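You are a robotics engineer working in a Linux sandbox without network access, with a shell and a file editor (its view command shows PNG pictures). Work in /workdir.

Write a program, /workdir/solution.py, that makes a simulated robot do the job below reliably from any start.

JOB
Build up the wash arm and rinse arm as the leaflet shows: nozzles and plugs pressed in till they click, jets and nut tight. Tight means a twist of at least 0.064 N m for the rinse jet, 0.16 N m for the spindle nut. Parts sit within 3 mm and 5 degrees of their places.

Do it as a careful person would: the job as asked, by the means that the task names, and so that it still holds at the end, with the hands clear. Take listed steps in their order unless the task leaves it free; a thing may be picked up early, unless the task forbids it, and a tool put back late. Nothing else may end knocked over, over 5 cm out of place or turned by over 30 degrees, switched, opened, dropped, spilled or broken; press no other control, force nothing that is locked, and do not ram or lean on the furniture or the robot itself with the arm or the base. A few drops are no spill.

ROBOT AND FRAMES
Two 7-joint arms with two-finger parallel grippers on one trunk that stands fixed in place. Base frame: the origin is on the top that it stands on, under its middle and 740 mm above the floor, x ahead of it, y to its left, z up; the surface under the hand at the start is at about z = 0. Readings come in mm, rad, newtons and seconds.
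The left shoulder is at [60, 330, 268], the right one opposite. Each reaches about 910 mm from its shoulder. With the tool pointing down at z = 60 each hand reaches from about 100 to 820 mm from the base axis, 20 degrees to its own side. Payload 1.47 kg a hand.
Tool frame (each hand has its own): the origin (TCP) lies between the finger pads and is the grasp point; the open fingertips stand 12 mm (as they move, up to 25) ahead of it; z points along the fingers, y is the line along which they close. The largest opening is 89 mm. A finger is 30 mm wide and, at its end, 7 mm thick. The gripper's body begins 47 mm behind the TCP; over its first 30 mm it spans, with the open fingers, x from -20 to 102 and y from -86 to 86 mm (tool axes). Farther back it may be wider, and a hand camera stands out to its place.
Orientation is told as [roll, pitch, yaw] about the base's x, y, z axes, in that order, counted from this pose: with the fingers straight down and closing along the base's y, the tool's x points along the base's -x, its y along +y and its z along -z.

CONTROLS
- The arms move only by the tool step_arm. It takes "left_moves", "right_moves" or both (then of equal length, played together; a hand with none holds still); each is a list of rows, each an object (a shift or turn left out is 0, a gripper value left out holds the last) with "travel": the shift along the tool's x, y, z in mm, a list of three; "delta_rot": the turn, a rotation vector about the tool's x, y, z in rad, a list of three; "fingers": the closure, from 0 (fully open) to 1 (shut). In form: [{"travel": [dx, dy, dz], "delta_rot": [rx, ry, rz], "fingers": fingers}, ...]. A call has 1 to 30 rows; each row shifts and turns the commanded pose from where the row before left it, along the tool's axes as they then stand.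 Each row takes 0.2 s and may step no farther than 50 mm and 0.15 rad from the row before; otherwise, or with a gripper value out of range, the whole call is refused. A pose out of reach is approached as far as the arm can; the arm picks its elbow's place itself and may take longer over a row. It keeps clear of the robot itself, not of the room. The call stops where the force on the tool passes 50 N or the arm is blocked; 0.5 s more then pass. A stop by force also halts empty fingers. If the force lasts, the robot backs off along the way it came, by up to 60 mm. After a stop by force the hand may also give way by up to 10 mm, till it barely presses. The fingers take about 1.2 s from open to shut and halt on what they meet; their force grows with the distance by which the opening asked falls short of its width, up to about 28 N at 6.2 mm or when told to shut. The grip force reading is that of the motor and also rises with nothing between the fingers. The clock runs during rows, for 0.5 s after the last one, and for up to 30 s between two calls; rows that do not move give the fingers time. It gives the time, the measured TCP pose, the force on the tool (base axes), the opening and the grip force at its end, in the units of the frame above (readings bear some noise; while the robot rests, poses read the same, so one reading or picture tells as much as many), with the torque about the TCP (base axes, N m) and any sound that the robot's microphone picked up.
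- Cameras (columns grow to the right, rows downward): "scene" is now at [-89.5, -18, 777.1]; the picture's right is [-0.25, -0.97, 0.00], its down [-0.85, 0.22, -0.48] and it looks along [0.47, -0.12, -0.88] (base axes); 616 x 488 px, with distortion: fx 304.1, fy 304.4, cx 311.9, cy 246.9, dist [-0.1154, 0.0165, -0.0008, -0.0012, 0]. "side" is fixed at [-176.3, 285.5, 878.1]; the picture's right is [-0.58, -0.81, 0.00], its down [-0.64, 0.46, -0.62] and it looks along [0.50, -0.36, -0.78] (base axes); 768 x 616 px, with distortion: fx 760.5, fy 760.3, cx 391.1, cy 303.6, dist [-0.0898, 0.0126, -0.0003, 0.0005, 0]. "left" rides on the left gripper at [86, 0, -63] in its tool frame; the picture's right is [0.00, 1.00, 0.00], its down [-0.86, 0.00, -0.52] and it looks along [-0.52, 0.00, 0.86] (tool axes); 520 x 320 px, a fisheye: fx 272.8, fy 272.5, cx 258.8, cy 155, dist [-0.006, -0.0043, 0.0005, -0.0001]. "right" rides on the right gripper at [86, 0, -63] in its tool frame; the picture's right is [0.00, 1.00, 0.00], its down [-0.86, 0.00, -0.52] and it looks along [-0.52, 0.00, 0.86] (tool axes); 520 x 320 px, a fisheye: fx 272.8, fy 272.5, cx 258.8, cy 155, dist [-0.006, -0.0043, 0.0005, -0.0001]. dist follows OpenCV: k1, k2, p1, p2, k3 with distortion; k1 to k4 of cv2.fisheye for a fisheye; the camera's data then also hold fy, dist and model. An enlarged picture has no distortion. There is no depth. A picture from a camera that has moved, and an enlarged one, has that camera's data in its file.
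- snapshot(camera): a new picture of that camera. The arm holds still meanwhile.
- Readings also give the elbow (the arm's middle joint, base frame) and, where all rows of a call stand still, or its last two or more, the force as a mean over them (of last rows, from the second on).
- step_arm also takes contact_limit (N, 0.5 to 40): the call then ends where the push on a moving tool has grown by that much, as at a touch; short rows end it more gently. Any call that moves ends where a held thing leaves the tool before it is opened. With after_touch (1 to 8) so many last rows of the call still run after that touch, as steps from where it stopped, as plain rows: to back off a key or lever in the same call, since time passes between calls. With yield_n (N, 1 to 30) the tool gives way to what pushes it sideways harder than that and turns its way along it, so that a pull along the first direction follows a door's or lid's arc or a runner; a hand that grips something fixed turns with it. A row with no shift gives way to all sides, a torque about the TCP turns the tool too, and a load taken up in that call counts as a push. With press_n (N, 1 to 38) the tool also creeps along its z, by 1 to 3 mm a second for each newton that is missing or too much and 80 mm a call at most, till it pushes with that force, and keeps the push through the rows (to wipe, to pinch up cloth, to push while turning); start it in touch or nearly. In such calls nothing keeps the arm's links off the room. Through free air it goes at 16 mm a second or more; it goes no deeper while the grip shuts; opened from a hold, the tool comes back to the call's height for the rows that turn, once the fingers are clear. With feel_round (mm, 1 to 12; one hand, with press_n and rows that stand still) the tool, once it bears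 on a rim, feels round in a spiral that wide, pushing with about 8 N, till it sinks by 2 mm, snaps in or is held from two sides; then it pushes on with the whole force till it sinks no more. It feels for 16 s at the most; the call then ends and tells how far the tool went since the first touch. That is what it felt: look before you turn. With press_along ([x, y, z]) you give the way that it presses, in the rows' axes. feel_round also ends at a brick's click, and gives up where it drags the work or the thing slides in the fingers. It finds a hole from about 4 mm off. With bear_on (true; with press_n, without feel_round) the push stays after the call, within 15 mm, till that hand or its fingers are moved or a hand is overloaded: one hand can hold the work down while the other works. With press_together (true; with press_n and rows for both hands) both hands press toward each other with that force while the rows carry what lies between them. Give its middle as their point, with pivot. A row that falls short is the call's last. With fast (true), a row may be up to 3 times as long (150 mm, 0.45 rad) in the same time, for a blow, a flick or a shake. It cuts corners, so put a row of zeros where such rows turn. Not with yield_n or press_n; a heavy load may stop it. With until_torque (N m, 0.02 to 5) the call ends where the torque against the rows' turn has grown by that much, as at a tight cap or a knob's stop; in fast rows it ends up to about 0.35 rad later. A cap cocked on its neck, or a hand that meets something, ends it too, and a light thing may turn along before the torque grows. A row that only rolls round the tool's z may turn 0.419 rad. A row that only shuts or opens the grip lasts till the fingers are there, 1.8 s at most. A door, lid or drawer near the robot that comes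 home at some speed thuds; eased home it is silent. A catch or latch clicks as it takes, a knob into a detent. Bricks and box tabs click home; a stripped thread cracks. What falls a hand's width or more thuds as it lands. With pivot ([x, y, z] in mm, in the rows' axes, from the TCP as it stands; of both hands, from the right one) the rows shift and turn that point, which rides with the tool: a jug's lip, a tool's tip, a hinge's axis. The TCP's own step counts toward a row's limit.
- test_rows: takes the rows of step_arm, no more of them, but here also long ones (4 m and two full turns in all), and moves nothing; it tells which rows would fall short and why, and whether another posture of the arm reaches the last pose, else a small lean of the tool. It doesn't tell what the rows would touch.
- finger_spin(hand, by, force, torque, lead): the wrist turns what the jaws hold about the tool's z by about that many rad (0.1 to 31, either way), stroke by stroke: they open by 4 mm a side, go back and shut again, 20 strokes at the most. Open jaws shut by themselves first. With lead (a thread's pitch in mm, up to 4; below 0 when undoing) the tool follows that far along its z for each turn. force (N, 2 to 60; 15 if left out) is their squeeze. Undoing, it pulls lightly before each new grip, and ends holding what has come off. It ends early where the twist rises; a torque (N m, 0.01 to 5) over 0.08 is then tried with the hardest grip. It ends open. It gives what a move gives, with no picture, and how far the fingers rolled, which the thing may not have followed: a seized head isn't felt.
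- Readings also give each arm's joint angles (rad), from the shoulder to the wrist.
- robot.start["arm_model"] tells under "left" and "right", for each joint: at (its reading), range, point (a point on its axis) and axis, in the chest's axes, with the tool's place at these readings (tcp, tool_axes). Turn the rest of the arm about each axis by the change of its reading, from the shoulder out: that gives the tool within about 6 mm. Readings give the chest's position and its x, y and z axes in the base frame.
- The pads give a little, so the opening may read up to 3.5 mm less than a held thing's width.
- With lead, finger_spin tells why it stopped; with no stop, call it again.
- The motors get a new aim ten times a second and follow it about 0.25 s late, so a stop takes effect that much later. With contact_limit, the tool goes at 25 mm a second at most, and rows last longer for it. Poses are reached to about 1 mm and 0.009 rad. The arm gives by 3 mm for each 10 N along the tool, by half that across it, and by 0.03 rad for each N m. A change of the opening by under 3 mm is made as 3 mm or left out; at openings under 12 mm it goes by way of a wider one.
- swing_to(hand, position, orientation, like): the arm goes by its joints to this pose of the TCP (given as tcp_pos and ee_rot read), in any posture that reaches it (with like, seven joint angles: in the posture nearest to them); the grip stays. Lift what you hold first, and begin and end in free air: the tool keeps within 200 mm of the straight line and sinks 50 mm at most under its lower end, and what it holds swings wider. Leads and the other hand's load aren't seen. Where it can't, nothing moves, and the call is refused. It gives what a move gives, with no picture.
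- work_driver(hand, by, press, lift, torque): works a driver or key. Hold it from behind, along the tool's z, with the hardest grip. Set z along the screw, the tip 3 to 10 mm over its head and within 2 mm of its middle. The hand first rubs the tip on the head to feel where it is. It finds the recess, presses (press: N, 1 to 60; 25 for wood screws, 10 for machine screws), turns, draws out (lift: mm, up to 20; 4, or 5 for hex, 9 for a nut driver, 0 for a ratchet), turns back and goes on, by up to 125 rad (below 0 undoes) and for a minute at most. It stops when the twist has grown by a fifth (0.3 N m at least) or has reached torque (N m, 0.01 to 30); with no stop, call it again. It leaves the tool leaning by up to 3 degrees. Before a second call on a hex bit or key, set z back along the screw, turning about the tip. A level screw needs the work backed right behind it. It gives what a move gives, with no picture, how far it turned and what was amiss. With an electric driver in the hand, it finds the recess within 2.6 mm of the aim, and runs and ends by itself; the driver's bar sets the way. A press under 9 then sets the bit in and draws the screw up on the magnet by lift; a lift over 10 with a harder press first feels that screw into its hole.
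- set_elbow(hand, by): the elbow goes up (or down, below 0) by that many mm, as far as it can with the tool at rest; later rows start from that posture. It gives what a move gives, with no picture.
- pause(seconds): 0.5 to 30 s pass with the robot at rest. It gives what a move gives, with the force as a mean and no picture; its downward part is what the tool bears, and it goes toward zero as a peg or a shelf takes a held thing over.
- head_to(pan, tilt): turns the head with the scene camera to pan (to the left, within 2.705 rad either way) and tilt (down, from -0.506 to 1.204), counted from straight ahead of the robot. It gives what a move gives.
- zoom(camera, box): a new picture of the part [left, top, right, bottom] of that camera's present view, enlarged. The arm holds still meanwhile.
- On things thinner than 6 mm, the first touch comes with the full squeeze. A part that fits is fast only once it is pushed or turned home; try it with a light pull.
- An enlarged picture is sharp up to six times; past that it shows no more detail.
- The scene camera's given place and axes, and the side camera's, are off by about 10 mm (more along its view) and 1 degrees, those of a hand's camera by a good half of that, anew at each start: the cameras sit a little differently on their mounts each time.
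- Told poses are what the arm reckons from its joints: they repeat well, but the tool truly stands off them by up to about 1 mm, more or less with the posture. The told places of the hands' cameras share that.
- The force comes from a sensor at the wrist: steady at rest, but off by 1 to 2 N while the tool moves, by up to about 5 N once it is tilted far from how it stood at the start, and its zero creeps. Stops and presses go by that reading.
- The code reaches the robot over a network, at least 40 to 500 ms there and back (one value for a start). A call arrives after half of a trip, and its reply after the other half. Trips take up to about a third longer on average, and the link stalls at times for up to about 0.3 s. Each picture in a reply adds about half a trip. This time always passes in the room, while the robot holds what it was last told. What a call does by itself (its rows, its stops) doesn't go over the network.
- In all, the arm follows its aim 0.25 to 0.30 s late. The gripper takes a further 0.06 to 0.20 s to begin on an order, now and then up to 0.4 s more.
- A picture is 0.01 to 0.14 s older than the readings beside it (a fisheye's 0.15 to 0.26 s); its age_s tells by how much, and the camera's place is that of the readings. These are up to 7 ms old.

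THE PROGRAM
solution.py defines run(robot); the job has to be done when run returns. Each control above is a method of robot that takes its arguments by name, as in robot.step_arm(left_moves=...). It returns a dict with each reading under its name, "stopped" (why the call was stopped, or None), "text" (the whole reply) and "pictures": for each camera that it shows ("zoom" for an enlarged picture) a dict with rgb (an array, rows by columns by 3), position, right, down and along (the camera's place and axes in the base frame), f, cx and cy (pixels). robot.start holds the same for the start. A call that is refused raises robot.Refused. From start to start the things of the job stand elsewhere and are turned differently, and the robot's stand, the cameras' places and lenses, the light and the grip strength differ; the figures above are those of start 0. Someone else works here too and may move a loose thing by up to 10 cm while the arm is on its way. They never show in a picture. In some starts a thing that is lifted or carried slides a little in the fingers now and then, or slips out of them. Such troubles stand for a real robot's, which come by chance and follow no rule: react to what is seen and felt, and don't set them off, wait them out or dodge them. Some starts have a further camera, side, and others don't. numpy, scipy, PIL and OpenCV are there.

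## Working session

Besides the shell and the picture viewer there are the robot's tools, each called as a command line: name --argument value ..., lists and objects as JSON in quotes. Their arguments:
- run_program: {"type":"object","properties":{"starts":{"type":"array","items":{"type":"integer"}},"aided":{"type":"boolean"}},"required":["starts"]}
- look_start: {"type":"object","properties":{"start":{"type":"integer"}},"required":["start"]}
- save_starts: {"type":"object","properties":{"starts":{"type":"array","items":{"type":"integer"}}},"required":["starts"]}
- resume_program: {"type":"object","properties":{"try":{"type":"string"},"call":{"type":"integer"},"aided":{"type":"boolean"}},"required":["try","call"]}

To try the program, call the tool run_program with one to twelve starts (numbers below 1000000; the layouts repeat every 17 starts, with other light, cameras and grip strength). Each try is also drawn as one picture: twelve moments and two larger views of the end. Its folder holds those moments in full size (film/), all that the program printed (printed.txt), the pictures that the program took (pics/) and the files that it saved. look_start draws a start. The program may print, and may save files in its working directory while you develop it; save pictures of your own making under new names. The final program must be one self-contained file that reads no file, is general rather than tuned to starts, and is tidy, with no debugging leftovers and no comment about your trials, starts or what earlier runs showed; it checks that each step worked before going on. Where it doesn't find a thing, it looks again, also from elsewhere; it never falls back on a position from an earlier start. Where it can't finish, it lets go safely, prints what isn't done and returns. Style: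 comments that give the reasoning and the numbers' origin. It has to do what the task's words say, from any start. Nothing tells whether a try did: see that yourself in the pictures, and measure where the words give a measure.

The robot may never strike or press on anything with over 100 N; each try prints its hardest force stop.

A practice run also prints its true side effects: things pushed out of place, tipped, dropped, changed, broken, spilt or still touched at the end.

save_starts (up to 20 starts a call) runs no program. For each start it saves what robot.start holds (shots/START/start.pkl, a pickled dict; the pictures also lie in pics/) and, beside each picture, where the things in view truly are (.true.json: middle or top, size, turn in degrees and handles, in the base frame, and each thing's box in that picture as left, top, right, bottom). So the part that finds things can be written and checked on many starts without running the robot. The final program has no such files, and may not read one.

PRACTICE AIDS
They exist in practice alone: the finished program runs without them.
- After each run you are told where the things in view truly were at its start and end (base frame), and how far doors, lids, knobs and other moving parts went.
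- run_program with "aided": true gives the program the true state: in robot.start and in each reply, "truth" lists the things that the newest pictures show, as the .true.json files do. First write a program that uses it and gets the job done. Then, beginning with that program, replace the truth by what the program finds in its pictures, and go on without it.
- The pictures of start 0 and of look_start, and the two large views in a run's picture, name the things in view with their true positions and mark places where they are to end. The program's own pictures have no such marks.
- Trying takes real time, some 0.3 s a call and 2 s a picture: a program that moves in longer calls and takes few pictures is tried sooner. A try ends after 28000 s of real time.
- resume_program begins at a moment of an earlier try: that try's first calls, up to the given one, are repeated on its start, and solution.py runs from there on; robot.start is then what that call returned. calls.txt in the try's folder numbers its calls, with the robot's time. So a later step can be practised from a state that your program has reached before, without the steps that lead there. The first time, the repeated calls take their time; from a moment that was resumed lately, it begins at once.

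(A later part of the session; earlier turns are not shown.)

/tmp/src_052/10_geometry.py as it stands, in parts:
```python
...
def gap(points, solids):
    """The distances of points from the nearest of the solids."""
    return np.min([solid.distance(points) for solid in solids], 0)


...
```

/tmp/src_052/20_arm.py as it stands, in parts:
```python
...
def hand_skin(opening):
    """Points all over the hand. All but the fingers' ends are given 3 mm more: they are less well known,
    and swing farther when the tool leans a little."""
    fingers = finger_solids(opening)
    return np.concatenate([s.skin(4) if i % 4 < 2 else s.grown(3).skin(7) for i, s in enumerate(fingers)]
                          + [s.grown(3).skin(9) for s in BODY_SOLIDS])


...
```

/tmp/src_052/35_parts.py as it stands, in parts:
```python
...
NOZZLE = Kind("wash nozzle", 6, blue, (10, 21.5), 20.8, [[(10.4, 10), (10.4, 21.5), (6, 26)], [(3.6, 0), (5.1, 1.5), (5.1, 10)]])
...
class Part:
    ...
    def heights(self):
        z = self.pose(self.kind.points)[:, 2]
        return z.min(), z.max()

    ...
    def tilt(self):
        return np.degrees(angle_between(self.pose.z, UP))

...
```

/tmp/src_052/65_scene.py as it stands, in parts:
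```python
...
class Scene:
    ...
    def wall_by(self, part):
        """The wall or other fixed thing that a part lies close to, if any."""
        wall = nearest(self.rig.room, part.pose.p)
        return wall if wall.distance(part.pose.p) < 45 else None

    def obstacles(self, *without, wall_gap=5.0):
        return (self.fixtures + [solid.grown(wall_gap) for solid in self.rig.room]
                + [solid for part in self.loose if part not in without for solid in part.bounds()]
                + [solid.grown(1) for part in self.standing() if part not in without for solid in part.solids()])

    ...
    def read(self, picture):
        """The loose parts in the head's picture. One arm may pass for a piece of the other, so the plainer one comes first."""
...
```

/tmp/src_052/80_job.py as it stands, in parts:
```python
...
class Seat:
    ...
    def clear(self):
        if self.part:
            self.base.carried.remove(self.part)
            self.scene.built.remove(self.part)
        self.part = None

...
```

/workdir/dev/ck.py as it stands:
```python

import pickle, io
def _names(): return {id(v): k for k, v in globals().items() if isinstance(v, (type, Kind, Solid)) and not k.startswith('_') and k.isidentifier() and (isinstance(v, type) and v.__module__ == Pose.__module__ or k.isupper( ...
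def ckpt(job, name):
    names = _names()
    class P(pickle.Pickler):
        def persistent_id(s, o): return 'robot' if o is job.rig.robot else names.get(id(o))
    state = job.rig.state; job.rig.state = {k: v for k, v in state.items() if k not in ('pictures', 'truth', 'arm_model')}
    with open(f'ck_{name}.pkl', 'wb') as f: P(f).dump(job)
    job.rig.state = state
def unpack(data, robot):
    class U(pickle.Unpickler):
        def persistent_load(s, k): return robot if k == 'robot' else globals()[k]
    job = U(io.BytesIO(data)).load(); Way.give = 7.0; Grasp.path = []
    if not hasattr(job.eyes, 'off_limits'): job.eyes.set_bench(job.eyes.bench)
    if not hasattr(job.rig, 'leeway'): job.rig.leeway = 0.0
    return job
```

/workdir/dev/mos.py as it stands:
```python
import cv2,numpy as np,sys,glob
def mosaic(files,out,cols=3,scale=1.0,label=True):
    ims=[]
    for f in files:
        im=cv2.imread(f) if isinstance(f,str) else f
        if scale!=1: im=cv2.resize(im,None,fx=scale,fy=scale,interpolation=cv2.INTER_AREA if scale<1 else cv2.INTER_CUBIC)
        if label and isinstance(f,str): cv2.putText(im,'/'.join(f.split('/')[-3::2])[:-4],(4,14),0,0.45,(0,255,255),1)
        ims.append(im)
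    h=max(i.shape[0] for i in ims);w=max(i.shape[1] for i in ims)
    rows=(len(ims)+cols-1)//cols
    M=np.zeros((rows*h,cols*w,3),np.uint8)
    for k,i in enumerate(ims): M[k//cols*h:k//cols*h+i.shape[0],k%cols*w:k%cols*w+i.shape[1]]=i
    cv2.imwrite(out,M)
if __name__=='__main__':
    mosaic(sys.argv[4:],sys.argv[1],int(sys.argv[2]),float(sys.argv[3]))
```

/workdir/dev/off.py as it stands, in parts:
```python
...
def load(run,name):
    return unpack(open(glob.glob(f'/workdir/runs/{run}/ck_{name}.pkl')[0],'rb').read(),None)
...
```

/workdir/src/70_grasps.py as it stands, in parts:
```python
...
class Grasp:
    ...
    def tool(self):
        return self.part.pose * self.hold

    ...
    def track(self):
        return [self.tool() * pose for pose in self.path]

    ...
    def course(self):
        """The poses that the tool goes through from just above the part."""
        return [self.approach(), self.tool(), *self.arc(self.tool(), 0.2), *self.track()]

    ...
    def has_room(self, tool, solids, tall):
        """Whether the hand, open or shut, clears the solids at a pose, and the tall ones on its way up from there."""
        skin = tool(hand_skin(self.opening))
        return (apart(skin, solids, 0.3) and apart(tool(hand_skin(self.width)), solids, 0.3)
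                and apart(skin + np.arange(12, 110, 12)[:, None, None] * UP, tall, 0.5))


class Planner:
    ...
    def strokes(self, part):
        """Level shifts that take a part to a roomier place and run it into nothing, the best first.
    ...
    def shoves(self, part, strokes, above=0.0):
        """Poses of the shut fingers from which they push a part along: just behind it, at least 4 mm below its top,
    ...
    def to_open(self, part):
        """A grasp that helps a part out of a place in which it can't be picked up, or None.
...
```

```bash
cd /workdir; sed -n 1,352p src/70_grasps.py
```

```text
# ---------------------------------------------------------------- planning grasps

# The tool's pitches at which a part is put down. Below -60 and above 34 degrees the hand's body meets the table.
PITCHES = (0, -15, 15, -30, 30, 34, -40, -48, -56, -60)
PAD_SPOTS = np.stack(np.meshgrid(np.arange(-14, 14.1, 0.5), [0], np.arange(-20, 4, 0.5)), -1).reshape(-1, 3)
PAD_GAP = 0.6       # between the pads' corners and the table, or a wall that a part lies against
WASH_ZONE, RINSE_ZONE = np.array([72, 245]), np.array([200, 80])        # where the fitted arms bar the way to the table
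NEAREST_SPOT = 170      # nearer to the robot, its own arms hide the table from the head


class Way:
    """How a part is to be gripped and put down. The fingers take it by a `band`, or by its two ends where that is
    None. It is put down with the tool at `pitch` and its axis at `tilt` from upright. On its seat the pads end
    `pad_gap` above the band's lower edge; else the table is the limit."""

    def __init__(self, kind, band, pitch, tilt=0, pad_gap=None):
        self.pitch, self.tilt, self.by_ends = pitch, tilt, band is None
        ends = kind.points[:, 2]
        x, z, half, self.width = band or (0, (ends.min() + ends.max()) / 2, 4.0, float(np.ptp(ends)))
        self.middle = np.array([x, 0.0, z])
        self.line = half * (UP if self.by_ends else self.axes(0)[2])        # of contact, in the tool frame
        self.room = half - pad_gap if pad_gap else rest_on(kind, about_y(np.radians(tilt)), [0, 0], 0)(self.middle)[2] - PAD_GAP
        self.cost = 0.01 * abs(pitch) + 0.5 * (band != kind.bands[0]) + abs(x) / 300
        self.rolls = (0, 1.7, 3.4) if pad_gap and kind in (JET, NUT) else (0,)     # a thread is begun with half a turn
        self.least = 0.38       # the share of the line that has to be on the pads
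        self.give = 7.0         # how much less than the width the opening may read, as the pads are soft

    def axes(self, spin):
        """The tool's axes in the part's frame."""
        return aim(spin, 0, self.tilt) if self.by_ends else aim(spin, self.pitch + self.tilt)

    def grasp(self, part, spin, opening, *limits):
        """The grasp that has the line of contact well inside the pads, or None where too little of it is on them.
        Each of the limits is a direction in the tool frame, and how far the pads may stand out that way from the line's middle."""
        tip = tip_depth(self.width)
        spots = PAD_SPOTS + [0, 0, tip]
        for way, room in limits + ((-aim(0, self.pitch)[2], self.room),):
            reach = max(np.abs(way[:2]) @ [FINGER_HALF, gape / 2 + 7] + way[2] * tip_depth(gape) for gape in (self.width, opening))
            spots = spots[spots @ way >= reach - room]
        points = spots[:, None] + np.linspace(-1, 1, 9)[:, None] * self.line
        inside = np.minimum(FINGER_HALF - np.abs(points[..., 0]), tip - points[..., 2])
        covered = ramp(inside, 0, 3).mean(1)
        worth = covered + 0.02 * np.minimum(inside[:, 4], 9) - 0.002 * np.abs(spots[:, 0])
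        if not len(spots) or covered[worth.argmax()] < self.least:
            return None
        axes = self.axes(spin)
        return Grasp(part, Pose(self.middle - axes @ spots[worth.argmax()], axes), self, opening, self.cost + 2 * (1.2 - worth.max()))


class WallWay(Way):
    """For a part that has rolled against a wall. The pads close along the wall, on the part's ends, and set it straight
    as they shut. With the hand leaning away from the wall, they reach only about half way over the ends."""

    def __init__(self, part, wall, tilt):
        along = unit(np.cross(UP, wall.outward(part.pose.p))) @ part.pose.R
        self.skew = shortest_turn(UP, along * np.copysign(1, along[2]))
        super().__init__(part.kind, None, 0, tilt)
        self.width, self.least = round(2 * float(np.abs((part.kind.points - self.middle) @ along).max()), 1), 0.13

    def axes(self, spin):
        return self.skew @ super().axes(spin)


class BarWay(Way):
    """For a loose arm that lies in any way. The pads stand upright beside its bar, and may roll it as they shut."""

    def __init__(self, part, reach, pitch, pad_gap=None):
        band, roll = part.kind.band_at(reach), part.roll()
        self.skew = turn([-roll, 0, 0])
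        super().__init__(part.kind, band, pitch, pad_gap=pad_gap)
        self.width = round(band.width * abs(np.cos(roll)) + 2 * band.half * abs(np.sin(roll)), 1)
        self.give, self.least = self.give + self.width - 2 * band.half, 0.3

    def axes(self, spin):
        return self.skew @ super().axes(spin)


class Grasp:
    """`hold` is the tool's pose in the part's frame. The fingers come to it with an `opening`."""

    def __init__(self, part, hold, way, opening, cost):
        self.part, self.hold, self.way, self.opening, self.cost = part, hold, way, opening, cost
        self.width, self.axes, self.hand = way.width, hold.R, None      # the axes stay as planned if the part slides
        self.swing_to = None        # the heading that a fitted arm is to be given with this grasp
        self.path = []              # the poses through which a loose part is to be dragged, seen from the tool

    def tool(self):
        return self.part.pose * self.hold

    def dragging(self, poses):
        grasp = copy(self)
        grasp.path = [self.tool().inverse() * pose for pose in poses]
        return grasp

    def track(self):
        return [self.tool() * pose for pose in self.path]

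    def hoisted(self):
        """The grasp once an arm has been raised by one end. The wash arm turns between the pads till it hangs nearly plumb."""
        grasp = copy(self)
        if self.part.kind is WASH_ARM:
            grasp.hold = self.hold.turned(about_y(-np.radians(80) * np.sign(self.way.middle[0])), self.way.middle)
        return grasp

    def arc(self, tool, step):
        """The poses through which the tool swings a fitted arm about the spindle, at most `step` rad apart."""
        swing = 0 if self.swing_to is None else wrap(self.swing_to - heading(self.part.pose.x))
        count = int(np.ceil(abs(swing) / step)) * (abs(swing) > 0.012)
        return [tool.turned(about_z(a), self.part.pose.p) for a in np.linspace(0, swing, count + 1)[1:]]

    def course(self):
        """The poses that the tool goes through from just above the part."""
        return [self.approach(), self.tool(), *self.arc(self.tool(), 0.2), *self.track()]

    def at(self, goal):
        """The poses that the tool takes up with the part in its goal."""
        return [goal * self.hold * Pose([0, 0, 0], about_z(roll)) for roll in self.way.rolls]

    def approach(self):
        """The pose from which the pads go down along the part's sides."""
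        tool = self.tool()
        return tool + 22 * unit(UP - (UP @ tool.y) * tool.y)

    def load(self):
        balls = self.part.kind.balls
        return np.c_[self.hold.local(balls[:, :3]), balls[:, 3]]

    def has_room(self, tool, solids, tall):
        """Whether the hand, open or shut, clears the solids at a pose, and the tall ones on its way up from there."""
        skin = tool(hand_skin(self.opening))
        return (apart(skin, solids, 0.3) and apart(tool(hand_skin(self.width)), solids, 0.3)
                and apart(skin + np.arange(12, 110, 12)[:, None, None] * UP, tall, 0.5))


class Planner:
    """Finds how a part can be taken and where it can be put down. Nothing moves."""

    def __init__(self, rig, scene):
        self.rig, self.scene = rig, scene
        self.comfort = np.inf       # the most that a posture may cost
        self.whim = 0.0             # chance is added to the costs when a step is tried again, so that it goes another way
        self.failed = []            # the hands and tool poses with which a part wasn't taken or put down after all

    def posture_cost(self, space, poses):
        if any(hand == space.hand and norm(old.p - pose.p) < 12 and norm(turn_of(old.R.T @ pose.R)) < 0.3
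               for hand, old in self.failed for pose in poses):
            return np.inf
        cost = space.entry(poses, self.rig.joints(space.hand))[1]
        return cost + self.whim * self.rig.rng.random() if cost < self.comfort else np.inf

    def pinned(self, part, without):
        """Whether an arm lies on the part or hangs over it."""
        bars = [solid for bar in self.scene.loose + self.scene.built if bar.kind in ARMS and bar not in without
                and bar.heights()[1] > part.heights()[1] for solid in bar.solids()]
        return not apart(part.skin(4) + np.arange(6, 130, 8)[:, None, None] * UP, bars, -2.5)

    def grasps(self, part, ways, without=()):
        """The grasps with which a part can be lifted."""
        return iter(()) if self.pinned(part, without) else self.holds(part, ways, without)

    def holds(self, part, ways, without=()):
        """The grasps that the things round a part leave room for, the most upright first."""
        wall = self.scene.wall_by(part)
        solids, tall = self.scene.obstacles(part, *without, wall_gap=0.2 if wall else 5.0), self.scene.tall(part, *without)
        level_spin = np.degrees(heading(part.pose.R.T @ np.cross(UP, part.pose.z))) + 90
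        options = []
        for way in ways:
            step = 2.5 if isinstance(way, WallWay) else 15
            for k, spin in enumerate((0, 180) if part.kind in ARMS else level_spin + np.arange(0, 360, step)):
                tool = part.pose.R @ way.axes(spin)
                lean, roll = np.degrees([np.arccos(np.clip(-tool[2, 2], -1, 1)), np.arcsin(min(abs(tool[2, 1]), 1))])
                if lean < 67 and roll < 32:
                    options.append((0.01 * lean + 0.025 * roll + 0.05 * (k % 2), way, spin))
        for cost, way, spin in sorted(options, key=lambda option: option[0] + option[1].cost):
            if grasp := self.fitting(part, way, spin, solids, tall, wall):
                grasp.cost += cost
                yield grasp

    def fitting(self, part, way, spin, solids, tall, wall):
        """The deepest grasp that there is room for; the last one tried leaves a finger on the mat's edge."""
        axes, middle = part.pose.R @ way.axes(spin), part.pose(way.middle)
        height = middle[2] - max(part.heights()[0], self.scene.floor(part.pose.p)) - PAD_GAP
        beside = [[(-wall.outward(middle) @ axes, wall.distance(middle) - clear)] for clear in (4, PAD_GAP)] if wall else [[]]
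        for lift in (0, 2, 4, 6, MAT_TOP):
            for spare, limits in product((12, 6), beside):
                grasp = way.grasp(part, spin, way.width + spare, (-axes[2], height - lift), *limits)
                if (grasp and grasp.has_room(grasp.tool(), solids, tall) and apart(grasp.approach()(hand_skin(grasp.opening)), solids, 1)
                        and all(apart(grasp.hold(hand_skin(gape)), part.kind.core, 0.2) for gape in (way.width + 1, grasp.opening))):
                    grasp.cost += 0.06 * (12 - spare)
                    return grasp
        return None

    def reachable(self, hand, grasps):
        """Those of the grasps that the arm can make, with a view of the part from above; the best of each dozen first."""
        while batch := list(islice(grasps, 12)):
            for grasp in batch:
                space = self.rig.space(hand, hand_balls(grasp.opening), alone=True)
                hover, target = space.above(grasp.approach()), grasp.tool()([0, 0, 20])
                grasp.hand = hand
                grasp.cost += 0.5 * self.posture_cost(space, [hover, *grasp.course()])
                grasp.cost += 2 * (not apart(np.linspace(target, hover(CAMERA_AT), 30), self.scene.tall(grasp.part), 8))
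            yield from sorted((grasp for grasp in batch if grasp.cost < np.inf), key=lambda grasp: grasp.cost)

    def placings(self, grasp, goals, alone=True):
        """Those of a part's goal poses that the hand can put it in, the best first."""
        space = self.rig.space(grasp.hand, np.r_[hand_balls(grasp.width), grasp.load()], alone)
        solids, tall = self.scene.obstacles(grasp.part), self.scene.tall(grasp.part)
        if not alone:
            other = OTHER[grasp.hand]
            solids += [s.moved(self.rig.pose(other)).grown(8) for s in finger_solids(self.rig.opening(other)) + BODY_SOLIDS]
        costs = [self.posture_cost(space, [space.above(goal * grasp.hold), *grasp.at(goal)])
                 if grasp.has_room(goal * grasp.hold, solids, tall) else np.inf for goal in goals]
        return [goals[i] for i in np.argsort(costs) if costs[i] < np.inf]

    def still_fits(self, grasp, goal):
        """Whether the hand can go straight on to within 3 mm of a goal, now that the part has slid in it."""
        tool, hand = goal * grasp.hold + 3 * UP, grasp.hand
        return (grasp.has_room(tool, self.scene.obstacles(grasp.part), self.scene.tall(grasp.part))
                and self.rig.space(hand).line(self.rig.joints(hand), [tool + 30 * UP, tool]) is not None)

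    def ways_to(self, seat):
        """The ways of putting a part on its seat that the spindle and the other parts leave room for."""
        kind, ways = seat.kind, []
        solids, tall = self.scene.obstacles(seat.part, *self.scene.loose), self.scene.tall(seat.part, *self.scene.loose)
        for pitch in (0,) if seat.base.kind in ARMS or kind is NUT else PITCHES:
            way = Way(kind, kind.bands[0], pitch, pad_gap=seat.pad_gap)
            grasp = way.grasp(None, 0, kind.width + 12)
            if grasp and any(grasp.has_room(goal * grasp.hold, solids, tall) for goal in seat.goals()):
                ways.append(way)
        return ways

    def ways_aside(self, part, upright):
        """A part that stands on its head is let go 20 degrees short of lying, and tips the rest of the way itself;
        that leaves room for a better grip. A jet would tip back from 24 degrees on, so it is given less."""
        kind, wall = part.kind, self.scene.wall_by(part)
        if upright:
            return [Way(kind, band, pitch) for band in kind.bands for pitch in PITCHES]
        if len(kind.bands) == 1 or kind in ARMS:
            return []
        along_wall = wall and abs(part.pose.z @ unit(np.cross(UP, wall.outward(part.pose.p)))) > np.cos(np.radians(28))
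        lying = 90 if part.tilt() < 150 else 103 if kind is JET else 110
        return ([Way(kind, band, pitch, tilt) for band in kind.bands for pitch in PITCHES for tilt in (lying, -lying)]
                + [Way(kind, None, 0, tilt) for tilt in (90, -90)]
                + [WallWay(part, wall, tilt) for tilt in (90, -90) if along_wall])

    def to_seat(self, part, seat, without=()):
        """A grasp with which the part can be put on its seat as it lies, or None."""
        ways = self.ways_to(seat)
        for hand in seat.hands(self.scene.hands_for(part.pose.p)):
            failed = []
            for grasp in self.reachable(hand, (g for g in self.grasps(part, ways, without) if g.way not in failed)):
                if grasp.way not in failed:
                    if self.placings(grasp, seat.goals()):
                        return grasp
                    failed.append(grasp.way)
        return None

    def spots(self, part, wish):
        """Free, level places for a part, near `wish` and outside the arms' zones, the best first, each with a heading."""
        scene, kind = self.scene, part.kind
        grid = np.stack(np.meshgrid(np.arange(-230, 161, 15), np.arange(-450, 451, 15), [0]), -1).reshape(-1, 3)
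        places = scene.eyes.bench(grid)
        solids = [solid for solid in scene.obstacles(part) if solid not in scene.fixtures[-2:]]
        found = []
        for yaw in np.arange(6) * np.pi / 6 if kind in ARMS else [0]:
            balls = places[:, None] + kind.balls[:, :3] @ about_z(yaw).T
            floors = scene.floor(balls[:, :, None] + (kind.balls[0, 3] + 6) * np.array([toward(k * np.pi / 3) for k in range(6)]))
            balls[..., 2] = floors.max((1, 2))[:, None] + 6
            room = gap(balls, solids).min(1) - kind.balls[0, 3]
            offset = np.abs(scene.manifold.pose.local(balls)[..., :2])
            barred = (offset < WASH_ZONE).all(-1) | (offset < RINSE_ZONE).all(-1) & (kind in (JET, TOP_WASHER, NUT))
            cost = norm(level(places - wish)) / 350 - np.minimum(room, 45) / 25 + 0.5 * (floors[:, 0, 0] != MAT_TOP)
            usable = (np.ptp(floors, axis=(1, 2)) == 0) & (floors[:, 0, 0] <= MAT_TOP) & (room > 10) & ~barred.any(1)
            usable &= (balls[..., 0] > NEAREST_SPOT).all(1)
            found += [(cost[i], places[i] + floors[i, 0, 0] * UP, yaw) for i in np.flatnonzero(usable & (norm(level(places - part.pose.p)) > 40))]
        kept = []
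        for _, place, yaw in sorted(found, key=lambda entry: entry[0]):
            if all(norm(place - other) > 45 for other, _ in kept):
                kept.append((place, yaw))
                yield kept[-1]

    def put_aside(self, grasp, wish, useful):
        """A pose at a free spot that the hand can put the part in and that is `useful`, or None."""
        kind, way = grasp.part.kind, grasp.way
        for place, along in islice(self.spots(grasp.part, wish), 10):
            yaws = np.degrees(along) + np.array([0, 180]) if kind in ARMS else range(0, 360, 30)
            goals = [rest_on(kind, aim(yaw, way.pitch) @ grasp.axes.T, place, place[2]) for yaw in yaws]
            for goal in self.placings(grasp, goals)[:4 if way.tilt else 1]:
                if useful(Part(kind, goal, close=True)):
                    return goal
        return None

    def to_spot(self, part, upright, wish, useful, without=()):
        """A grasp and a goal pose that bring the part to a free spot, upright or on its side; or None."""
        for hand in self.scene.hands_for(part.pose.p):
            failed = []
            for grasp in self.reachable(hand, (g for g in self.grasps(part, self.ways_aside(part, upright), without) if g.way not in failed)):
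                if grasp.way not in failed:
                    if goal := self.put_aside(grasp, wish, useful):
                        return grasp, goal
                    failed.append(grasp.way)
                if len(failed) == 3:
                    break
        return None

    def can_take(self, part, ways, hands, *without):
        return any(next(self.reachable(hand, islice(self.grasps(part, ways, without), 12)), None) for hand in hands)

    def better_place(self, part, wish, useful, without=()):
        """The next move toward having the part upright at a `useful` spot. Where it can't be stood up from where
        it lies, or only with the arm twisted up, it is first laid down where it can."""
        def can_stand(laid):
            axes = shortest_turn(laid.pose.z, level(laid.pose.z)) @ laid.pose.R
            laid.pose = rest_on(laid.kind, axes, laid.pose.p, laid.heights()[0])
            return self.can_take(laid, self.ways_aside(laid, True), self.scene.hands_for(laid.pose.p), part)

        for self.comfort in (4.0, np.inf):
            if plan := self.to_spot(part, True, wish, useful, without) or self.to_spot(part, False, part.pose.p, can_stand, without):
                break
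        self.comfort = np.inf
        return plan

    def barriers(self, part):
        """What a part can't be dragged through. An arm rides over whatever is lower than the manifold's boss."""
        arm = part.kind in ARMS
        return [solid for solid in self.scene.obstacles(part, *self.scene.loose * arm, wall_gap=0)
                if solid.top() > (36 if arm else part.heights()[0] + 4)]

    def strokes(self, part):
        """Level shifts that take a part to a roomier place and run it into nothing, the best first.
        An arm's hub needs room for the whole hand."""
        arm, skin, middle, solids = part.kind in ARMS, part.skin(8), part.pose.p, self.barriers(part)
        frame, lengths = (part.pose, (60, 110, 170)) if arm else (self.scene.eyes.bench, (35,))
        shifts = np.array([length * toward(heading(frame.x) + k * np.pi / 8) for k in range(16) for length in lengths])
        free = gap(skin + (shifts[:, None] * np.arange(1, 9)[:, None] / 8)[:, :, None], solids).min((1, 2))
        usable = (free > min(gap(skin, solids).min(), 4) - 1) & ((middle + shifts)[:, 0] > min(middle[0], NEAREST_SPOT))
        gain = np.diff(np.minimum(gap(middle + np.array([0 * shifts, shifts]), solids), 130 if arm else 40), axis=0)[0]
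        worth = (gain - 0.2 * norm(shifts) - 0.3 * arm * np.abs(shifts @ np.cross(UP, part.pose.x))
                 + 15 * self.whim * self.rig.rng.random(len(shifts)))
        return [shifts[i] for i in np.argsort(-worth) if usable[i]]

    def pulls(self, part):
        """Grasps on a loose arm's bar that draw it along, the gripped end ahead and raised over what lies in its way."""
        rise = UP * (3 if self.pinned(part, ()) else 25)
        ways = [BarWay(part, side * reach, pitch) for reach in np.arange(48, part.kind.radius - 10, 30)
                for side in (1, -1) for pitch in (0, -30, 30)]
        for stroke, hold in product(self.strokes(part), list(self.holds(part, ways))):
            if (hold.tool().p - part.pose.p) @ unit(stroke) > -15:
                yield hold.dragging([hold.tool() + shift for shift in np.linspace(rise, rise + stroke, 6)])
```

```bash
cd /workdir; cat src/75_handling.py; cat /tmp/up.py
```

```text
# ---------------------------------------------------------------- handling

SPINDLE_TOP, SHOULDER_TOP = 146.4, 132.4        # the spindle is 8 mm thick between these heights, and 12 mm below
PITCH_OF_THREAD = 1.25                          # M8


class Hands:
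    """Takes, carries and fits parts, and checks each of these steps."""

    def __init__(self, rig, eyes, scene, planner):
        self.rig, self.eyes, self.scene, self.planner = rig, eyes, scene, planner
        self.grip = dict.fromkeys(HANDS)        # the grasp that each hand has shut on
        self.zero = dict.fromkeys(HANDS)        # what its force sensor read when it last stood free at its present tilt
        self.level_at = 0.0                     # the height at which the hand that holds a fitted arm keeps it level

    def confirm(self, hand, part, firmness, target=None, least=0.45):
        """Looks at a part from where the hand is, and gives its pose."""
        picture = self.eyes.shoot(hand, part.pose.p if target is None else target, min(part.kind.radius, 60) + 16)
        pose, share = self.scene.refit([picture], part, firmness)
        if share < least:
            part.close = False
            raise Trouble(f"the {part.kind.name} isn't where it should be")
        return pose

    def take(self, grasp):
        """Shuts a hand on a part, after a last look from just above it."""
        rig, hand, part = self.rig, grasp.hand, grasp.part
        print('take', hand, part, 'lean', np.degrees(angle_between(grasp.tool().z, -UP)).round(), (grasp.way.pitch, round(grasp.way.tilt), grasp.width), 'spot', grasp.hold.local(grasp.way.middle), grasp.opening, round(grasp.cost, 2))  #DEV
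        self.planner.failed.append((hand, grasp.tool()))        # until it has worked
        rig.fingers(hand, grasp.opening)
        rig.go(hand, rig.space(hand).above(grasp.approach()), *grasp.course())
        if part in self.scene.bars():   # on the spindle it lies level but may have swung; the two arms' reckonings differ a little
            firmness = upright(0.8, 0.05)
        else:                           # one picture can't tell height from distance, so the height is kept
            firmness = stiffness([2, 2, 0.05], [0.005, 0.005, 0.05])
        # Of an arm on its side, mostly its mirroring faces show.
        part.move(self.confirm(hand, part, firmness, grasp.tool()([0, 0, 20]), 0.15 if part.kind in ARMS and part.tilt() > 25 else 0.45))
        self.zero[hand] = rig.force(hand)

        tool, approach = grasp.tool(), grasp.approach()
        down = unit(tool.p - approach.p)
        # The arm's reckoning may be 1 mm off; where the pads have to go right down to the table, they feel for it.
        to_table = not apart(tool(hand_skin(grasp.opening)), self.scene.fixtures, PAD_GAP + 0.8)
        touched = rig.move(hand, [approach], 5, contact_limit=8)
        if not touched:
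            rig.settle(hand, approach)
            touched = rig.feel(hand, down, 22 + 2.5 * to_table, [22], step=2)
        short = (tool.p - rig.pose(hand).p) @ down
        if touched and short > 2:
            part.close = False
            raise Trouble(f"the fingers met something beside the {part.kind.name}")
        if norm(tool.p - rig.pose(hand).p) > 5:
            raise Trouble(f"the {hand} arm falls short of the {part.kind.name}")
        rig.settle(hand, tool + down * -(short + 0.5) * touched)
        print('  touched', touched, to_table, round(short, 2), rig.pose(hand).p - tool.p)  #DEV
        self.grip[hand] = grasp
        # Rubber goes oval in a full grip, and the seal has to stay round to pass over its boss.
        rig.fingers(hand, grasp.width - 5 if part.kind is SEAL else 0)
        rig.rest(hand, 1)
        print('  grip', rig.opening(hand), grasp.width, rig.state[hand + '_gripper_force'], rig.force(hand))  #DEV
        # An arm that leans on something reads wider, till the lift lets the pads right it.
        if not -grasp.way.give < rig.opening(hand) - grasp.width < (6 if part.kind in ARMS else 2):
            part.close = False
            raise Trouble(f"the fingers didn't shut on the {part.kind.name}")
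        self.planner.failed.pop()

    def back_out(self, hand):
        across = self.rig.pose(hand).y
        self.rig.shift(hand, unit(UP - (UP @ across) * across) * 20, 5)
        self.rig.rise(hand)

    def let_go(self, hand):
        grasp, self.grip[hand], self.rig.load[hand] = self.grip[hand], None, NO_BALLS
        self.rig.fingers(hand, grasp.opening)
        self.back_out(hand)

    def pick(self, grasp):
        rig, hand, part = self.rig, grasp.hand, grasp.part
        rig.park(OTHER[hand])
        self.take(grasp)
        self.scene.loose.remove(part)
        skin = part.skin(4)
        for other in self.scene.loose:      # what leaned on it will now lie differently
            other.close &= apart(skin, other.solids(), 1.5)
        rig.load[hand], rig.heard = grasp.load(), ""
        rig.shift(hand, UP * 14, 3)
        rig.rise(hand)

    def held(self, grasp):
        """The part where the hand now holds it."""
        return Part(grasp.part.kind, self.rig.pose(grasp.hand) * grasp.hold.inverse(), close=True)

    def carry(self, grasp, goal, aside=0.0):
        """Brings a part over its goal. There, or shifted `aside`, it is looked at, as it may have slid or turned
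        between the pads. Gives the picture."""
        rig, hand, kind = self.rig, grasp.hand, grasp.part.kind
        hover = rig.space(hand).above(goal * grasp.hold)
        rig.go(hand, hover + aside, hover, *grasp.at(goal), step=25 if kind in ARMS else 45)
        if rig.opening(hand) < grasp.width - 7 or kind is SEAL and "thud" in rig.heard:     # the fingers don't shut after the seal
            raise Dropped(f"the {kind.name} has left the fingers")
        tool, start = rig.pose(hand), self.held(grasp).pose
        picture = self.eyes.shoot(hand, start.p - 12 * UP - aside / 2, min(kind.radius, 50) + 32)
        views, self.zero[hand] = [(picture, picture.hidden)], rig.force(hand)
        pose, share, _ = fit(views, kind.features, start, stiffness([0.7, 0.2, 0.7], [0.003, 0.03, 0.003], tool.R), (3, 2, 1.2, 0.8))
        print('  in hand', (pose.p - start.p) @ tool.R, np.degrees(turn_of(pose.R @ start.R.T)) @ tool.R, round(share, 2), 'w', rig.opening(hand), 'pic', picture.index)  #DEV
        LOG[picture.index]['held'] = (kind.name, start.p, start.R)  #DEV
        if share < (0.5 if kind is SEAL else 0.75):     # the squeezed seal never fits well
            firmness = stiffness([3, 0.2, 3], [0.003, 0.15, 0.003], tool.R)
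            fits = [fit(views, kind.features, start.turned(turn(tool.y * angle), start.p) + -drop * UP, firmness, (4, 3, 2, 1.2, 0.8))
                    for angle in (0, -0.2, 0.2) for drop in np.arange(-3, 2 * kind.band + 4, 3)]
            slid = max(fits, key=lambda entry: entry[1])
            print('  slid?', (slid[0].p - start.p) @ tool.R, np.degrees(turn_of(slid[0].R @ start.R.T)) @ tool.R, round(slid[1], 2))  #DEV
            if slid[1] > share + 0.15:
                pose, share, _ = slid
        if share > 0.55 and (norm(pose.p - start.p) > (3.5 if kind is SEAL else 1.8) or norm(turn_of(pose.R @ start.R.T)) > 0.035):
            grasp.hold = pose.inverse() * tool
            rig.load[hand] = grasp.load()
            if not self.planner.still_fits(grasp, goal):
                raise Trouble(f"the {kind.name} has slid in the fingers")
        return picture

    def height(self, grasp, goal):
        return self.rig.pose(grasp.hand).p[2] - (goal * grasp.hold).p[2]

    def lower(self, grasp, goal, to, wary=(), limit=3.0):
        """Lowers a part till it is `to` mm above its goal, or touches. Gives whether it touched."""
        height = self.height(grasp, goal)
        touched = height > to + 0.5 and self.rig.feel(grasp.hand, -UP, height - to, [height - at for at in wary], limit=limit)
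        print('  lower', round(height, 1), '->', round(to, 1), touched, self.rig.pose(grasp.hand).p - (goal * grasp.hold).p, self.push(grasp.hand))  #DEV
        return touched

    def come_over(self, grasp, goal, height):
        """Lowers a part to some height straight above its goal. Gives whether it touched on the way."""
        def aim_down():
            self.rig.settle(grasp.hand, goal * grasp.hold + self.height(grasp, goal) * UP)

        aim_down()
        if self.lower(grasp, goal, height):
            return True
        aim_down()
        return False

    def put_down(self, grasp, goal):
        part = grasp.part
        print('put down at', goal.p)  #DEV
        self.carry(grasp, goal)
        touched = self.come_over(grasp, goal, 8) or self.lower(grasp, goal, -6, [3, -3])
        if not touched and self.height(grasp, goal) > 5:
            self.planner.failed.append((grasp.hand, goal * grasp.hold))
            raise Trouble(f"the {grasp.hand} arm falls short of the table")
        part.pose, part.close = goal, not grasp.way.tilt        # one that lies may roll
        self.scene.loose.append(part)
        self.let_go(grasp.hand)
        if part.close:
            part.pose = self.confirm(grasp.hand, part, stiffness([2, 2, 0.05], [0.005, 0.005, 0.1]))

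    def relocate(self, grasp, goal):
        self.pick(grasp)
        self.put_down(grasp, goal)

    def slide(self, grasp, poses):
        """Draws or pushes a loose part along the table as far as it goes, and lets go once it rests."""
        rig, hand = self.rig, grasp.hand
        if rig.play(hand, rig.rows(hand, poses, 5), contact_limit=15):
            self.planner.failed.append((hand, grasp.tool()))
        print('  dragged', rig.state['stopped'], rig.pose(hand).p - poses[-1].p, 'to', rig.pose(hand).p, rig.opening(hand), self.push(hand))  #DEV
        if grasp.opening:
            rig.feel(hand, -UP, rig.pose(hand).p[2], step=2.5, limit=4)
            print('  rests', rig.pose(hand).p, self.push(hand))  #DEV
        grasp.part.pose += level(rig.pose(hand).p - grasp.tool().p)
        grasp.part.close = False
        self.let_go(hand)

    def drag(self, grasp):
        self.rig.park(OTHER[grasp.hand])
        self.take(grasp)
        self.slide(grasp, grasp.track())

    def turn_over(self, grasp, goal, poses):
        """Hoists an arm by one end, sets its other end on the table and lays it down. That turns it between the pads."""
        rig, hand, part = self.rig, grasp.hand, grasp.part
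        self.pick(grasp)
        rig.move(hand, grasp.track(), 15)
        rig.load[hand] = grasp.hoisted().load()
        rig.go(hand, *poses, step=25)
        rig.play(hand, rig.rows(hand, poses[1:2], 15))
        rig.feel(hand, -UP, 130, step=3)
        print('  on its foot', rig.pose(hand).p - poses[2].p, rig.opening(hand), self.push(hand))  #DEV
        scale = [1, 1, rig.pose(hand).p[2] / poses[2].p[2]]     # to the height at which it does stand
        part.pose, grasp.hold = goal, goal.inverse() * poses[-1]
        self.scene.loose.append(part)
        self.slide(grasp, [Pose(pose.p * scale, pose.R) for pose in poses[3:]])

    def steady(self, hand, bar, reach, axes):
        """Holds a fitted arm by one end, as it would see-saw under 2 N, and swings it into line with some axes."""
        grasp = self.planner.on_bar(hand, bar, reach, axes)
        if not grasp:
            raise NoWay(f"the {hand} hand can't hold the {bar.kind.name}")
        self.take(grasp)
        print('  swivel', np.degrees(wrap(grasp.swing_to - heading(bar.pose.x))))  #DEV
        if self.rig.move(hand, grasp.arc(self.rig.pose(hand), 0.04), 14, contact_limit=15):
            raise Trouble(f"the {bar.kind.name} doesn't turn freely")
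        bar.move(Pose([*self.scene.manifold.pose.p[:2], bar.pose.p[2]], axes))
        self.scene.update_work()
        self.level_at = self.rig.pose(hand).p[2]

    def push(self, hand):
        return self.rig.force(hand) - self.zero[hand]

    def bear(self, hand, force):
        """Sets the push on a held part to so many newtons, straight down, so that a chamfer can lead it sideways.
        A hand that holds the arm's far end takes up its share of the lever, and keeps the arm level."""
        rig, holder = self.rig, OTHER[hand]
        change = force * UP - self.push(hand)
        changes = {hand: (change, 0)}
        if self.grip[holder]:       # the arm tips about its washer's edge; a part that slides builds up 0.7 of the force
            near, far = (abs(self.grip[holder].part.pose.local(rig.pose(h).p)[0]) for h in (hand, holder))
            lever = 0.7 * (near - 20) / (far + 20)
            changes[holder] = lever * change[2] * UP - level(self.push(holder)), (self.level_at - rig.pose(holder).p[2]) * UP
        rig.nudge(changes)
        print('   bear', round(force, 1), rig.pose(hand).p, self.push(hand), *([round(rig.pose(holder).p[2] - self.level_at, 1), self.push(holder)] if self.grip[holder] else []))  #DEV

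    def ease(self, hand, most, done=lambda: False):
        """Pushes harder by 4 N a step, up to `most`, till it is `done`. Gives whether it came to that."""
        at_most = 0
        for _ in range(30):
            push = self.push(hand)[2]
            at_most += push > most - 2
            if done() or at_most == 3:
                break
            self.bear(hand, min(max(push, 0) + 4, most))
        return done()

    def relax(self, hand):
        for _ in range(4):
            if norm(self.push(hand)) < 2.5 and not (self.grip[OTHER[hand]] and abs(self.push(OTHER[hand])[2]) > 3):
                break
            self.bear(hand, 0)

    def is_fast(self, hand):
        """Tries a held part with a light pull. Lifting the rinse arm by it takes only a good newton."""
        self.relax(hand)
        self.rig.nudge({hand: (np.zeros(3), 4 * UP)})
        fast = self.push(hand)[2] < -1
        print('   pull', self.push(hand), fast)  #DEV
        self.rig.nudge({hand: (np.zeros(3), -4 * UP)})
        return fast

    def work_down(self, grasp, goal, to, wary=()):
        """Lowers a part on the spindle till it is `to` mm above its seat, and eases it past the edges that it catches on.
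        The most is asked of the bush: its chamfer may have to push the wash arm's hub aside, which takes about 10 N."""
        for _ in range(25):
            if not self.lower(grasp, goal, to, wary, limit=4.5):        # rubbing along the spindle reads up to 4 N
                return
            past = max(self.height(grasp, goal) - 3, to + 0.5)
            freed = self.ease(grasp.hand, 20 if grasp.part.kind is BUSH else 10, lambda: self.height(grasp, goal) < past)
            self.relax(grasp.hand)
            if not freed:
                break
        raise Trouble(f"the {grasp.part.kind.name} doesn't go down the spindle")

    def centre(self, grasp, thickness):
        """Touches the spindle with a part's bore from four sides, and goes to the middle of that."""
        rig, hand, kind = self.rig, grasp.hand, grasp.part.kind
        middle, play = rig.pose(hand), kind.bore - thickness
        across = unit(level(middle.y))
        for way in (across, np.cross(UP, across)):
            for limit in (2.0, 3.5):        # the force reads 1 to 2 N off in motion, so a touch that comes early is false
                ends = []
                for side in (1, -1):
                    if not rig.feel(hand, side * way, play + 7, step=1, limit=limit):
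                        raise Trouble(f"the {kind.name} isn't round the spindle")
                    ends.append((rig.pose(hand).p - middle.p) @ way)
                print('  centre', np.round(ends, 2))  #DEV
                if ends[0] - ends[1] > 0.72 * play:
                    break
            middle = middle + np.mean(ends) * way
            rig.settle(hand, middle)

    def thread(self, grasp, goal):
        """Lowers a part over the spindle on to its seat. Where it ends up it has a millimetre of play or less, finer
        than the cameras tell; so it is first centred by touch, at a height where it has more."""
        kind = grasp.part.kind
        top, shoulder = np.array([SPINDLE_TOP, SHOULDER_TOP]) + kind.middle - goal.p[2]
        height, thickness, steps = {SEAL: (20, 12, [9]), WASH_ARM: (6, 12, []), BUSH: (top - 7, 8, [shoulder, 20])
                                    }.get(kind, (top - 7, 8, [shoulder]))
        if self.height(grasp, goal) < height:       # it was taken where it had stuck
            self.rig.shift(grasp.hand, (height - self.height(grasp, goal)) * UP, 4)
        self.come_over(grasp, goal, top + 6)
        self.work_down(grasp, goal, height, [top])
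        self.centre(grasp, thickness)
        self.scene.manifold.blend(Pose(level(self.held(grasp).pose.p), self.scene.manifold.pose.R))
        self.work_down(grasp, goal, 4.5, steps)
        self.lower(grasp, goal, -5, [3, -3])

    def enter(self, grasp, goal, rim, inside, force):
        """Leads a part's stem into its hole. At `rim` above the seat it would stand beside it, at `inside` it is in."""
        def height():
            return self.height(grasp, goal)

        if not self.come_over(grasp, goal, rim + 5):
            self.lower(grasp, goal, 0, [rim, inside])
        self.ease(grasp.hand, force, lambda: height() < inside - 2)
        if height() > (rim + inside) / 2:
            self.find_hole(grasp.hand)
            self.bear(grasp.hand, force)
            print('   after', (self.rig.pose(grasp.hand).p - (goal * grasp.hold).p), self.push(grasp.hand))  #DEV

    def find_hole(self, hand):
        self.relax(hand)
        self.rig.rest(hand, press_n=8, feel_round=4)
        print('  feel_round', [l for l in self.rig.state['text'].splitlines() if not l.startswith(('left_', 'right_', 'chest', 'head pan', 'time_s')) and 'joints allow' not in l])  #DEV

    def press_in(self, grasp, goal):
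        """Presses a nozzle or plug into the wash arm till it clicks. Its stem is 10 mm long."""
        rig, hand = self.rig, grasp.hand

        def clicked():
            return "snap" in rig.heard

        rig.heard = ""
        self.enter(grasp, goal, 10, 6.5, 10)
        self.ease(hand, 42, lambda: clicked() or self.height(grasp, goal) < -2.5)
        self.relax(hand)
        if not clicked() and self.height(grasp, goal) < 7:      # the pads slip at about 25 N, so the shut fingertips go on
            rig.fingers(hand, grasp.opening)
            rig.shift(hand, 30 * UP, 5)
            rig.fingers(hand, 0)
            if rig.feel(hand, -UP, 24, step=1.5):
                self.ease(hand, 42, clicked)
                self.relax(hand)
        if not clicked():
            raise Trouble(f"the {grasp.part.kind.name} didn't click")

    def screw_in(self, grasp, goal, rim, thread, torque):
        """Sets a jet or the nut on its thread, which begins `thread` mm above its seat, and turns it tight. It first
        gets half a turn under a light push, so that it stands by itself when finger_spin opens the jaws."""
        rig, hand, kind = self.rig, grasp.hand, grasp.part.kind
        self.enter(grasp, goal, rim, thread + 0.5, 5)
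        # All of the thread, and what is left of it where the part was begun before; in radians.
        whole, left = 2 * np.pi / PITCH_OF_THREAD * np.array([thread, min(self.height(grasp, goal), thread)])
        rows = rig.roll_room(hand, np.pi)
        rig.play(hand, rows + [STILL] * 2, until_torque=torque)
        print('   rolled', len(rows), rig.pose(hand).p, self.push(hand), rig.joints(hand))  #DEV
        if not self.is_fast(hand):
            raise Trouble(f"the {kind.name} didn't catch its thread")
        turned = len(rows) * ROLL_STEP
        while turned < whole + 6 * np.pi:
            reply = rig.call("finger_spin", hand=hand, by=24, force=15, torque=torque, lead=PITCH_OF_THREAD)
            turned += reply["fingers rolled"]
            print('   spin', reply["fingers rolled"], reply.get('strokes'), (rig.pose(hand).p - (goal * grasp.hold).p), 'of', left, turned)  #DEV
            if reply["stopped"]:
                break
        if "rose to the torque" not in (reply["stopped"] or ""):
            raise Trouble(f"the {kind.name} didn't come tight")
        if turned < left - 2 * np.pi:
            rig.call("finger_spin", hand=hand, by=-min(whole + 2 * np.pi, 31), force=30, lead=-PITCH_OF_THREAD)
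            raise Trouble(f"the {kind.name} came tight too early")
exec(open('/workdir/dev/off.py').read())
job=load('052_start98','t974'); E=job.eyes; S=job.scene; P=job.planner
leaf=E.bench.local(E.off_limits[1].pose.p)[1]; E.set_bench(E.bench,leaflet_at=leaf); P.failed.clear()
S.loose=[p for p in S.loose if p.pose.p[0]<770]
part=max(S.loose,key=lambda p:p.pose.p[0]*(p.kind is NOZZLE)); print(part)
for kind in (NOZZLE,):
  for where,n in (([386,497],[1,0,0]),([386,-350],[1,0,0]),([100,585],[0,1,0]),([-50,585],[0,1,0]),([170,leaf+100],[1,0,0])):
    for a,g0 in ((90,0.2),(45,6),(45,0.3),(135,0.3),(30,2),(150,2),(0,0.3)):
        S.loose.remove(part); part=Part(kind,rest_on(kind,about_z(np.radians(a)+heading(n))@about_y(np.pi/2),E.bench([*where,0])[:2],0),close=True); S.loose.append(part)
        for _ in range(3): part.pose+=np.array(n)*(gap(np.concatenate(part.bodies()),job.rig.room).min()-g0)
        t=time.time(); plan=P.better_place(part,part.pose.p,bool)
        g=None if plan else P.to_open(part)
        print(kind.name,where,a,'gap %.1f'%gap(np.concatenate(part.bodies()),job.rig.room).min(),plan and (type(plan[0].way).__name__,plan[0].hand,round(np.degrees(angle_between(plan[0].tool().z,-UP)))),('shove',g.track()[-1].p-g.tool().p,g.way.pitch,'bite %.1f'%min(gap(t(hand_skin(0)),part.solids()).min() for t in g.track())) if g else '',round(time.time()-t,1),flush=True)
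```

```bash
cd /workdir; ls runs/053_start7/ | head -30; cat > /tmp/u7.py <<'E'
exec(open('/workdir/dev/off.py').read())
for ck in ('t178','t207'):
    job=load('053_start7',ck); E=job.eyes; S=job.scene; P=job.planner
    P.failed.clear()
    print([ (p, round(p.tilt()), np.round(p.heights(),1)) for p in S.loose if S.wall_by(p)])
    for part in [p for p in S.loose if S.wall_by(p) and p.kind is NOZZLE]:
        solids, tall = S.obstacles(part), S.tall(part)
        st=P.strokes(part); print('strokes',np.round(st))
        n=0
        for g in P.shoves(part,st):
            ok=all(g.has_room(pose, solids, tall) for pose in g.course()[1:])
            if ok:
                n+=1
                if n<25: print(np.round(g.tool().p), g.way.pitch, np.round(g.track()[-1].p-g.tool().p), 'low %.1f'%g.tool()(hand_skin(0))[:,2].min(), 'bite %.1f'%min(gap(t(hand_skin(0)),part.solids()).min() for t in g.track()), round(g.cost,2))
        print(n)
        g=P.to_open(part)
        if g: print('chosen',g.hand,np.round(g.tool().p), g.way.pitch, np.round(g.track()[-1].p-g.tool().p), 'low %.1f'%g.tool()(hand_skin(0))[:,2].min(), 'bite %.1f'%min(gap(t(hand_skin(0)),part.solids()).min() for t in g.track()))
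E
OMP_NUM_THREADS=1 timeout 500 python3 /tmp/u7.py
```

```text
calls.txt
ck_t178.pkl
ck_t207.pkl
film
film.png
log.pkl
moves.pkl
pics
printed.txt
solution.py
trace.txt
[(nozzle[299.9 590.6   8.4] t81 a-18 s0.92?, 81, array([-2.8, 19.6]))]
strokes [[  0. -35.   0.]
 [ 13. -32.   0.]
 [-13. -32.   0.]
 [ 25. -25.   0.]
 [-25. -25.   0.]
 [-32. -13.   0.]
 [ 32. -13.   0.]
 [-35.  -0.   0.]
 [ 35.   0.   0.]]
[327. 570.  30.] 30 [-38.  -0.   0.] low 1.2 bite -6.3 1.23
[327. 570.  32.] 30 [-38.  -0.   0.] low 3.2 bite -5.1 1.36
[327. 570.  34.] 30 [-38.  -0.   0.] low 5.2 bite -4.1 1.5
[327. 570.  36.] 30 [-38.  -0.   0.] low 7.2 bite -2.6 1.62
[327. 570.  38.] 30 [-38.  -0.   0.] low 9.2 bite -1.0 1.78
[327. 570.  40.] 30 [-38.  -0.   0.] low 11.2 bite 0.5 1.89
[327. 570.  42.] 30 [-38.  -0.   0.] low 13.2 bite 1.9 2.02
[322. 570.  44.] 30 [-38.  -0.  -0.] low 15.2 bite 3.6 2.17
[327. 567.  29.] -50 [-38.  -0.   0.] low 1.2 bite -5.0 1.56
[327. 567.  31.] -50 [-38.  -0.   0.] low 3.2 bite -4.2 1.66
[327. 567.  33.] -50 [-38.  -0.   0.] low 5.2 bite -3.3 1.7
[327. 567.  35.] -50 [-38.  -0.   0.] low 7.2 bite -2.2 1.81
[327. 567.  37.] -50 [-38.  -0.   0.] low 9.2 bite -1.1 1.92
[327. 567.  39.] -50 [-38.  -0.   0.] low 11.2 bite 0.1 2.0
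[327. 567.  41.] -50 [-38.  -0.  -0.] low 13.2 bite 1.3 2.05
[322. 567.  43.] -50 [-38.  -0.   0.] low 15.2 bite 2.1 2.14
[269. 570.  30.] 30 [38.  0. -0.] low 1.2 bite -6.4 1.23
[269. 570.  32.] 30 [38.  0. -0.] low 3.2 bite -5.4 1.36
[269. 570.  34.] 30 [38.  0. -0.] low 5.2 bite -4.0 1.5
[269. 570.  36.] 30 [38.  0. -0.] low 7.2 bite -2.3 1.62
[269. 570.  38.] 30 [38.  0. -0.] low 9.2 bite -1.1 1.78
[269. 570.  40.] 30 [38.  0. -0.] low 11.2 bite 0.0 1.89
[269. 570.  42.] 30 [38.  0.  0.] low 13.2 bite 1.8 2.02
[274. 570.  44.] 30 [38.  0. -0.] low 15.2 bite 3.7 2.17
32
chosen left [327. 570.  30.] 30 [-38.  -0.   0.] low 1.2 bite -6.3
[(nozzle[299.3 589.8   9. ] t81 a-18 s0.92?, 81, array([-2.2, 20.2]))]
strokes [[  0. -35.   0.]
 [ 13. -32.   0.]
 [-13. -32.   0.]
 [ 25. -25.   0.]
 [-25. -25.   0.]
 [-32. -13.   0.]
 [ 32. -13.   0.]
 [-35.  -0.   0.]
 [ 35.   0.   0.]]
[326. 570.  31.] 30 [-38.  -0.  -0.] low 1.8 bite -6.4 1.19
[326. 570.  33.] 30 [-38.  -0.   0.] low 3.8 bite -5.3 1.32
[326. 570.  35.] 30 [-38.  -0.   0.] low 5.8 bite -4.4 1.46
[326. 570.  37.] 30 [-38.  -0.   0.] low 7.8 bite -2.8 1.58
[326. 570.  39.] 30 [-38.  -0.   0.] low 9.8 bite -1.4 1.74
[326. 570.  41.] 30 [-38.  -0.   0.] low 11.8 bite 0.2 1.85
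[326. 570.  43.] 30 [-38.  -0.   0.] low 13.8 bite 1.5 1.98
[321. 570.  45.] 30 [-38.  -0.   0.] low 15.8 bite 3.2 2.13
[326. 567.  29.] -50 [-38.  -0.  -0.] low 1.8 bite -5.3 1.52
[326. 567.  31.] -50 [-38.  -0.  -0.] low 3.8 bite -4.7 1.61
[326. 567.  33.] -50 [-38.  -0.  -0.] low 5.8 bite -3.8 1.69
[326. 567.  35.] -50 [-38.  -0.   0.] low 7.8 bite -2.6 1.77
[326. 567.  37.] -50 [-38.  -0.  -0.] low 9.8 bite -1.7 1.88
[326. 567.  39.] -50 [-38.  -0.   0.] low 11.8 bite -0.4 1.96
[326. 567.  41.] -50 [-38.  -0.  -0.] low 13.8 bite 0.7 2.01
[321. 567.  43.] -50 [-38.  -0.  -0.] low 15.8 bite 1.5 2.1
[268. 570.  31.] 30 [38.  0.  0.] low 1.8 bite -6.7 1.19
[268. 570.  33.] 30 [38.  0. -0.] low 3.8 bite -5.6 1.32
[268. 570.  35.] 30 [38.  0.  0.] low 5.8 bite -4.4 1.46
[268. 570.  37.] 30 [38.  0.  0.] low 7.8 bite -2.6 1.58
[268. 570.  39.] 30 [38.  0.  0.] low 9.8 bite -1.3 1.74
[268. 570.  41.] 30 [38.  0.  0.] low 11.8 bite -0.3 1.85
[268. 570.  43.] 30 [38.  0.  0.] low 13.8 bite 1.4 1.98
[273. 570.  45.] 30 [38.  0.  0.] low 15.8 bite 3.4 2.13
32
chosen left [326. 570.  31.] 30 [-38.  -0.  -0.] low 1.8 bite -6.4
```

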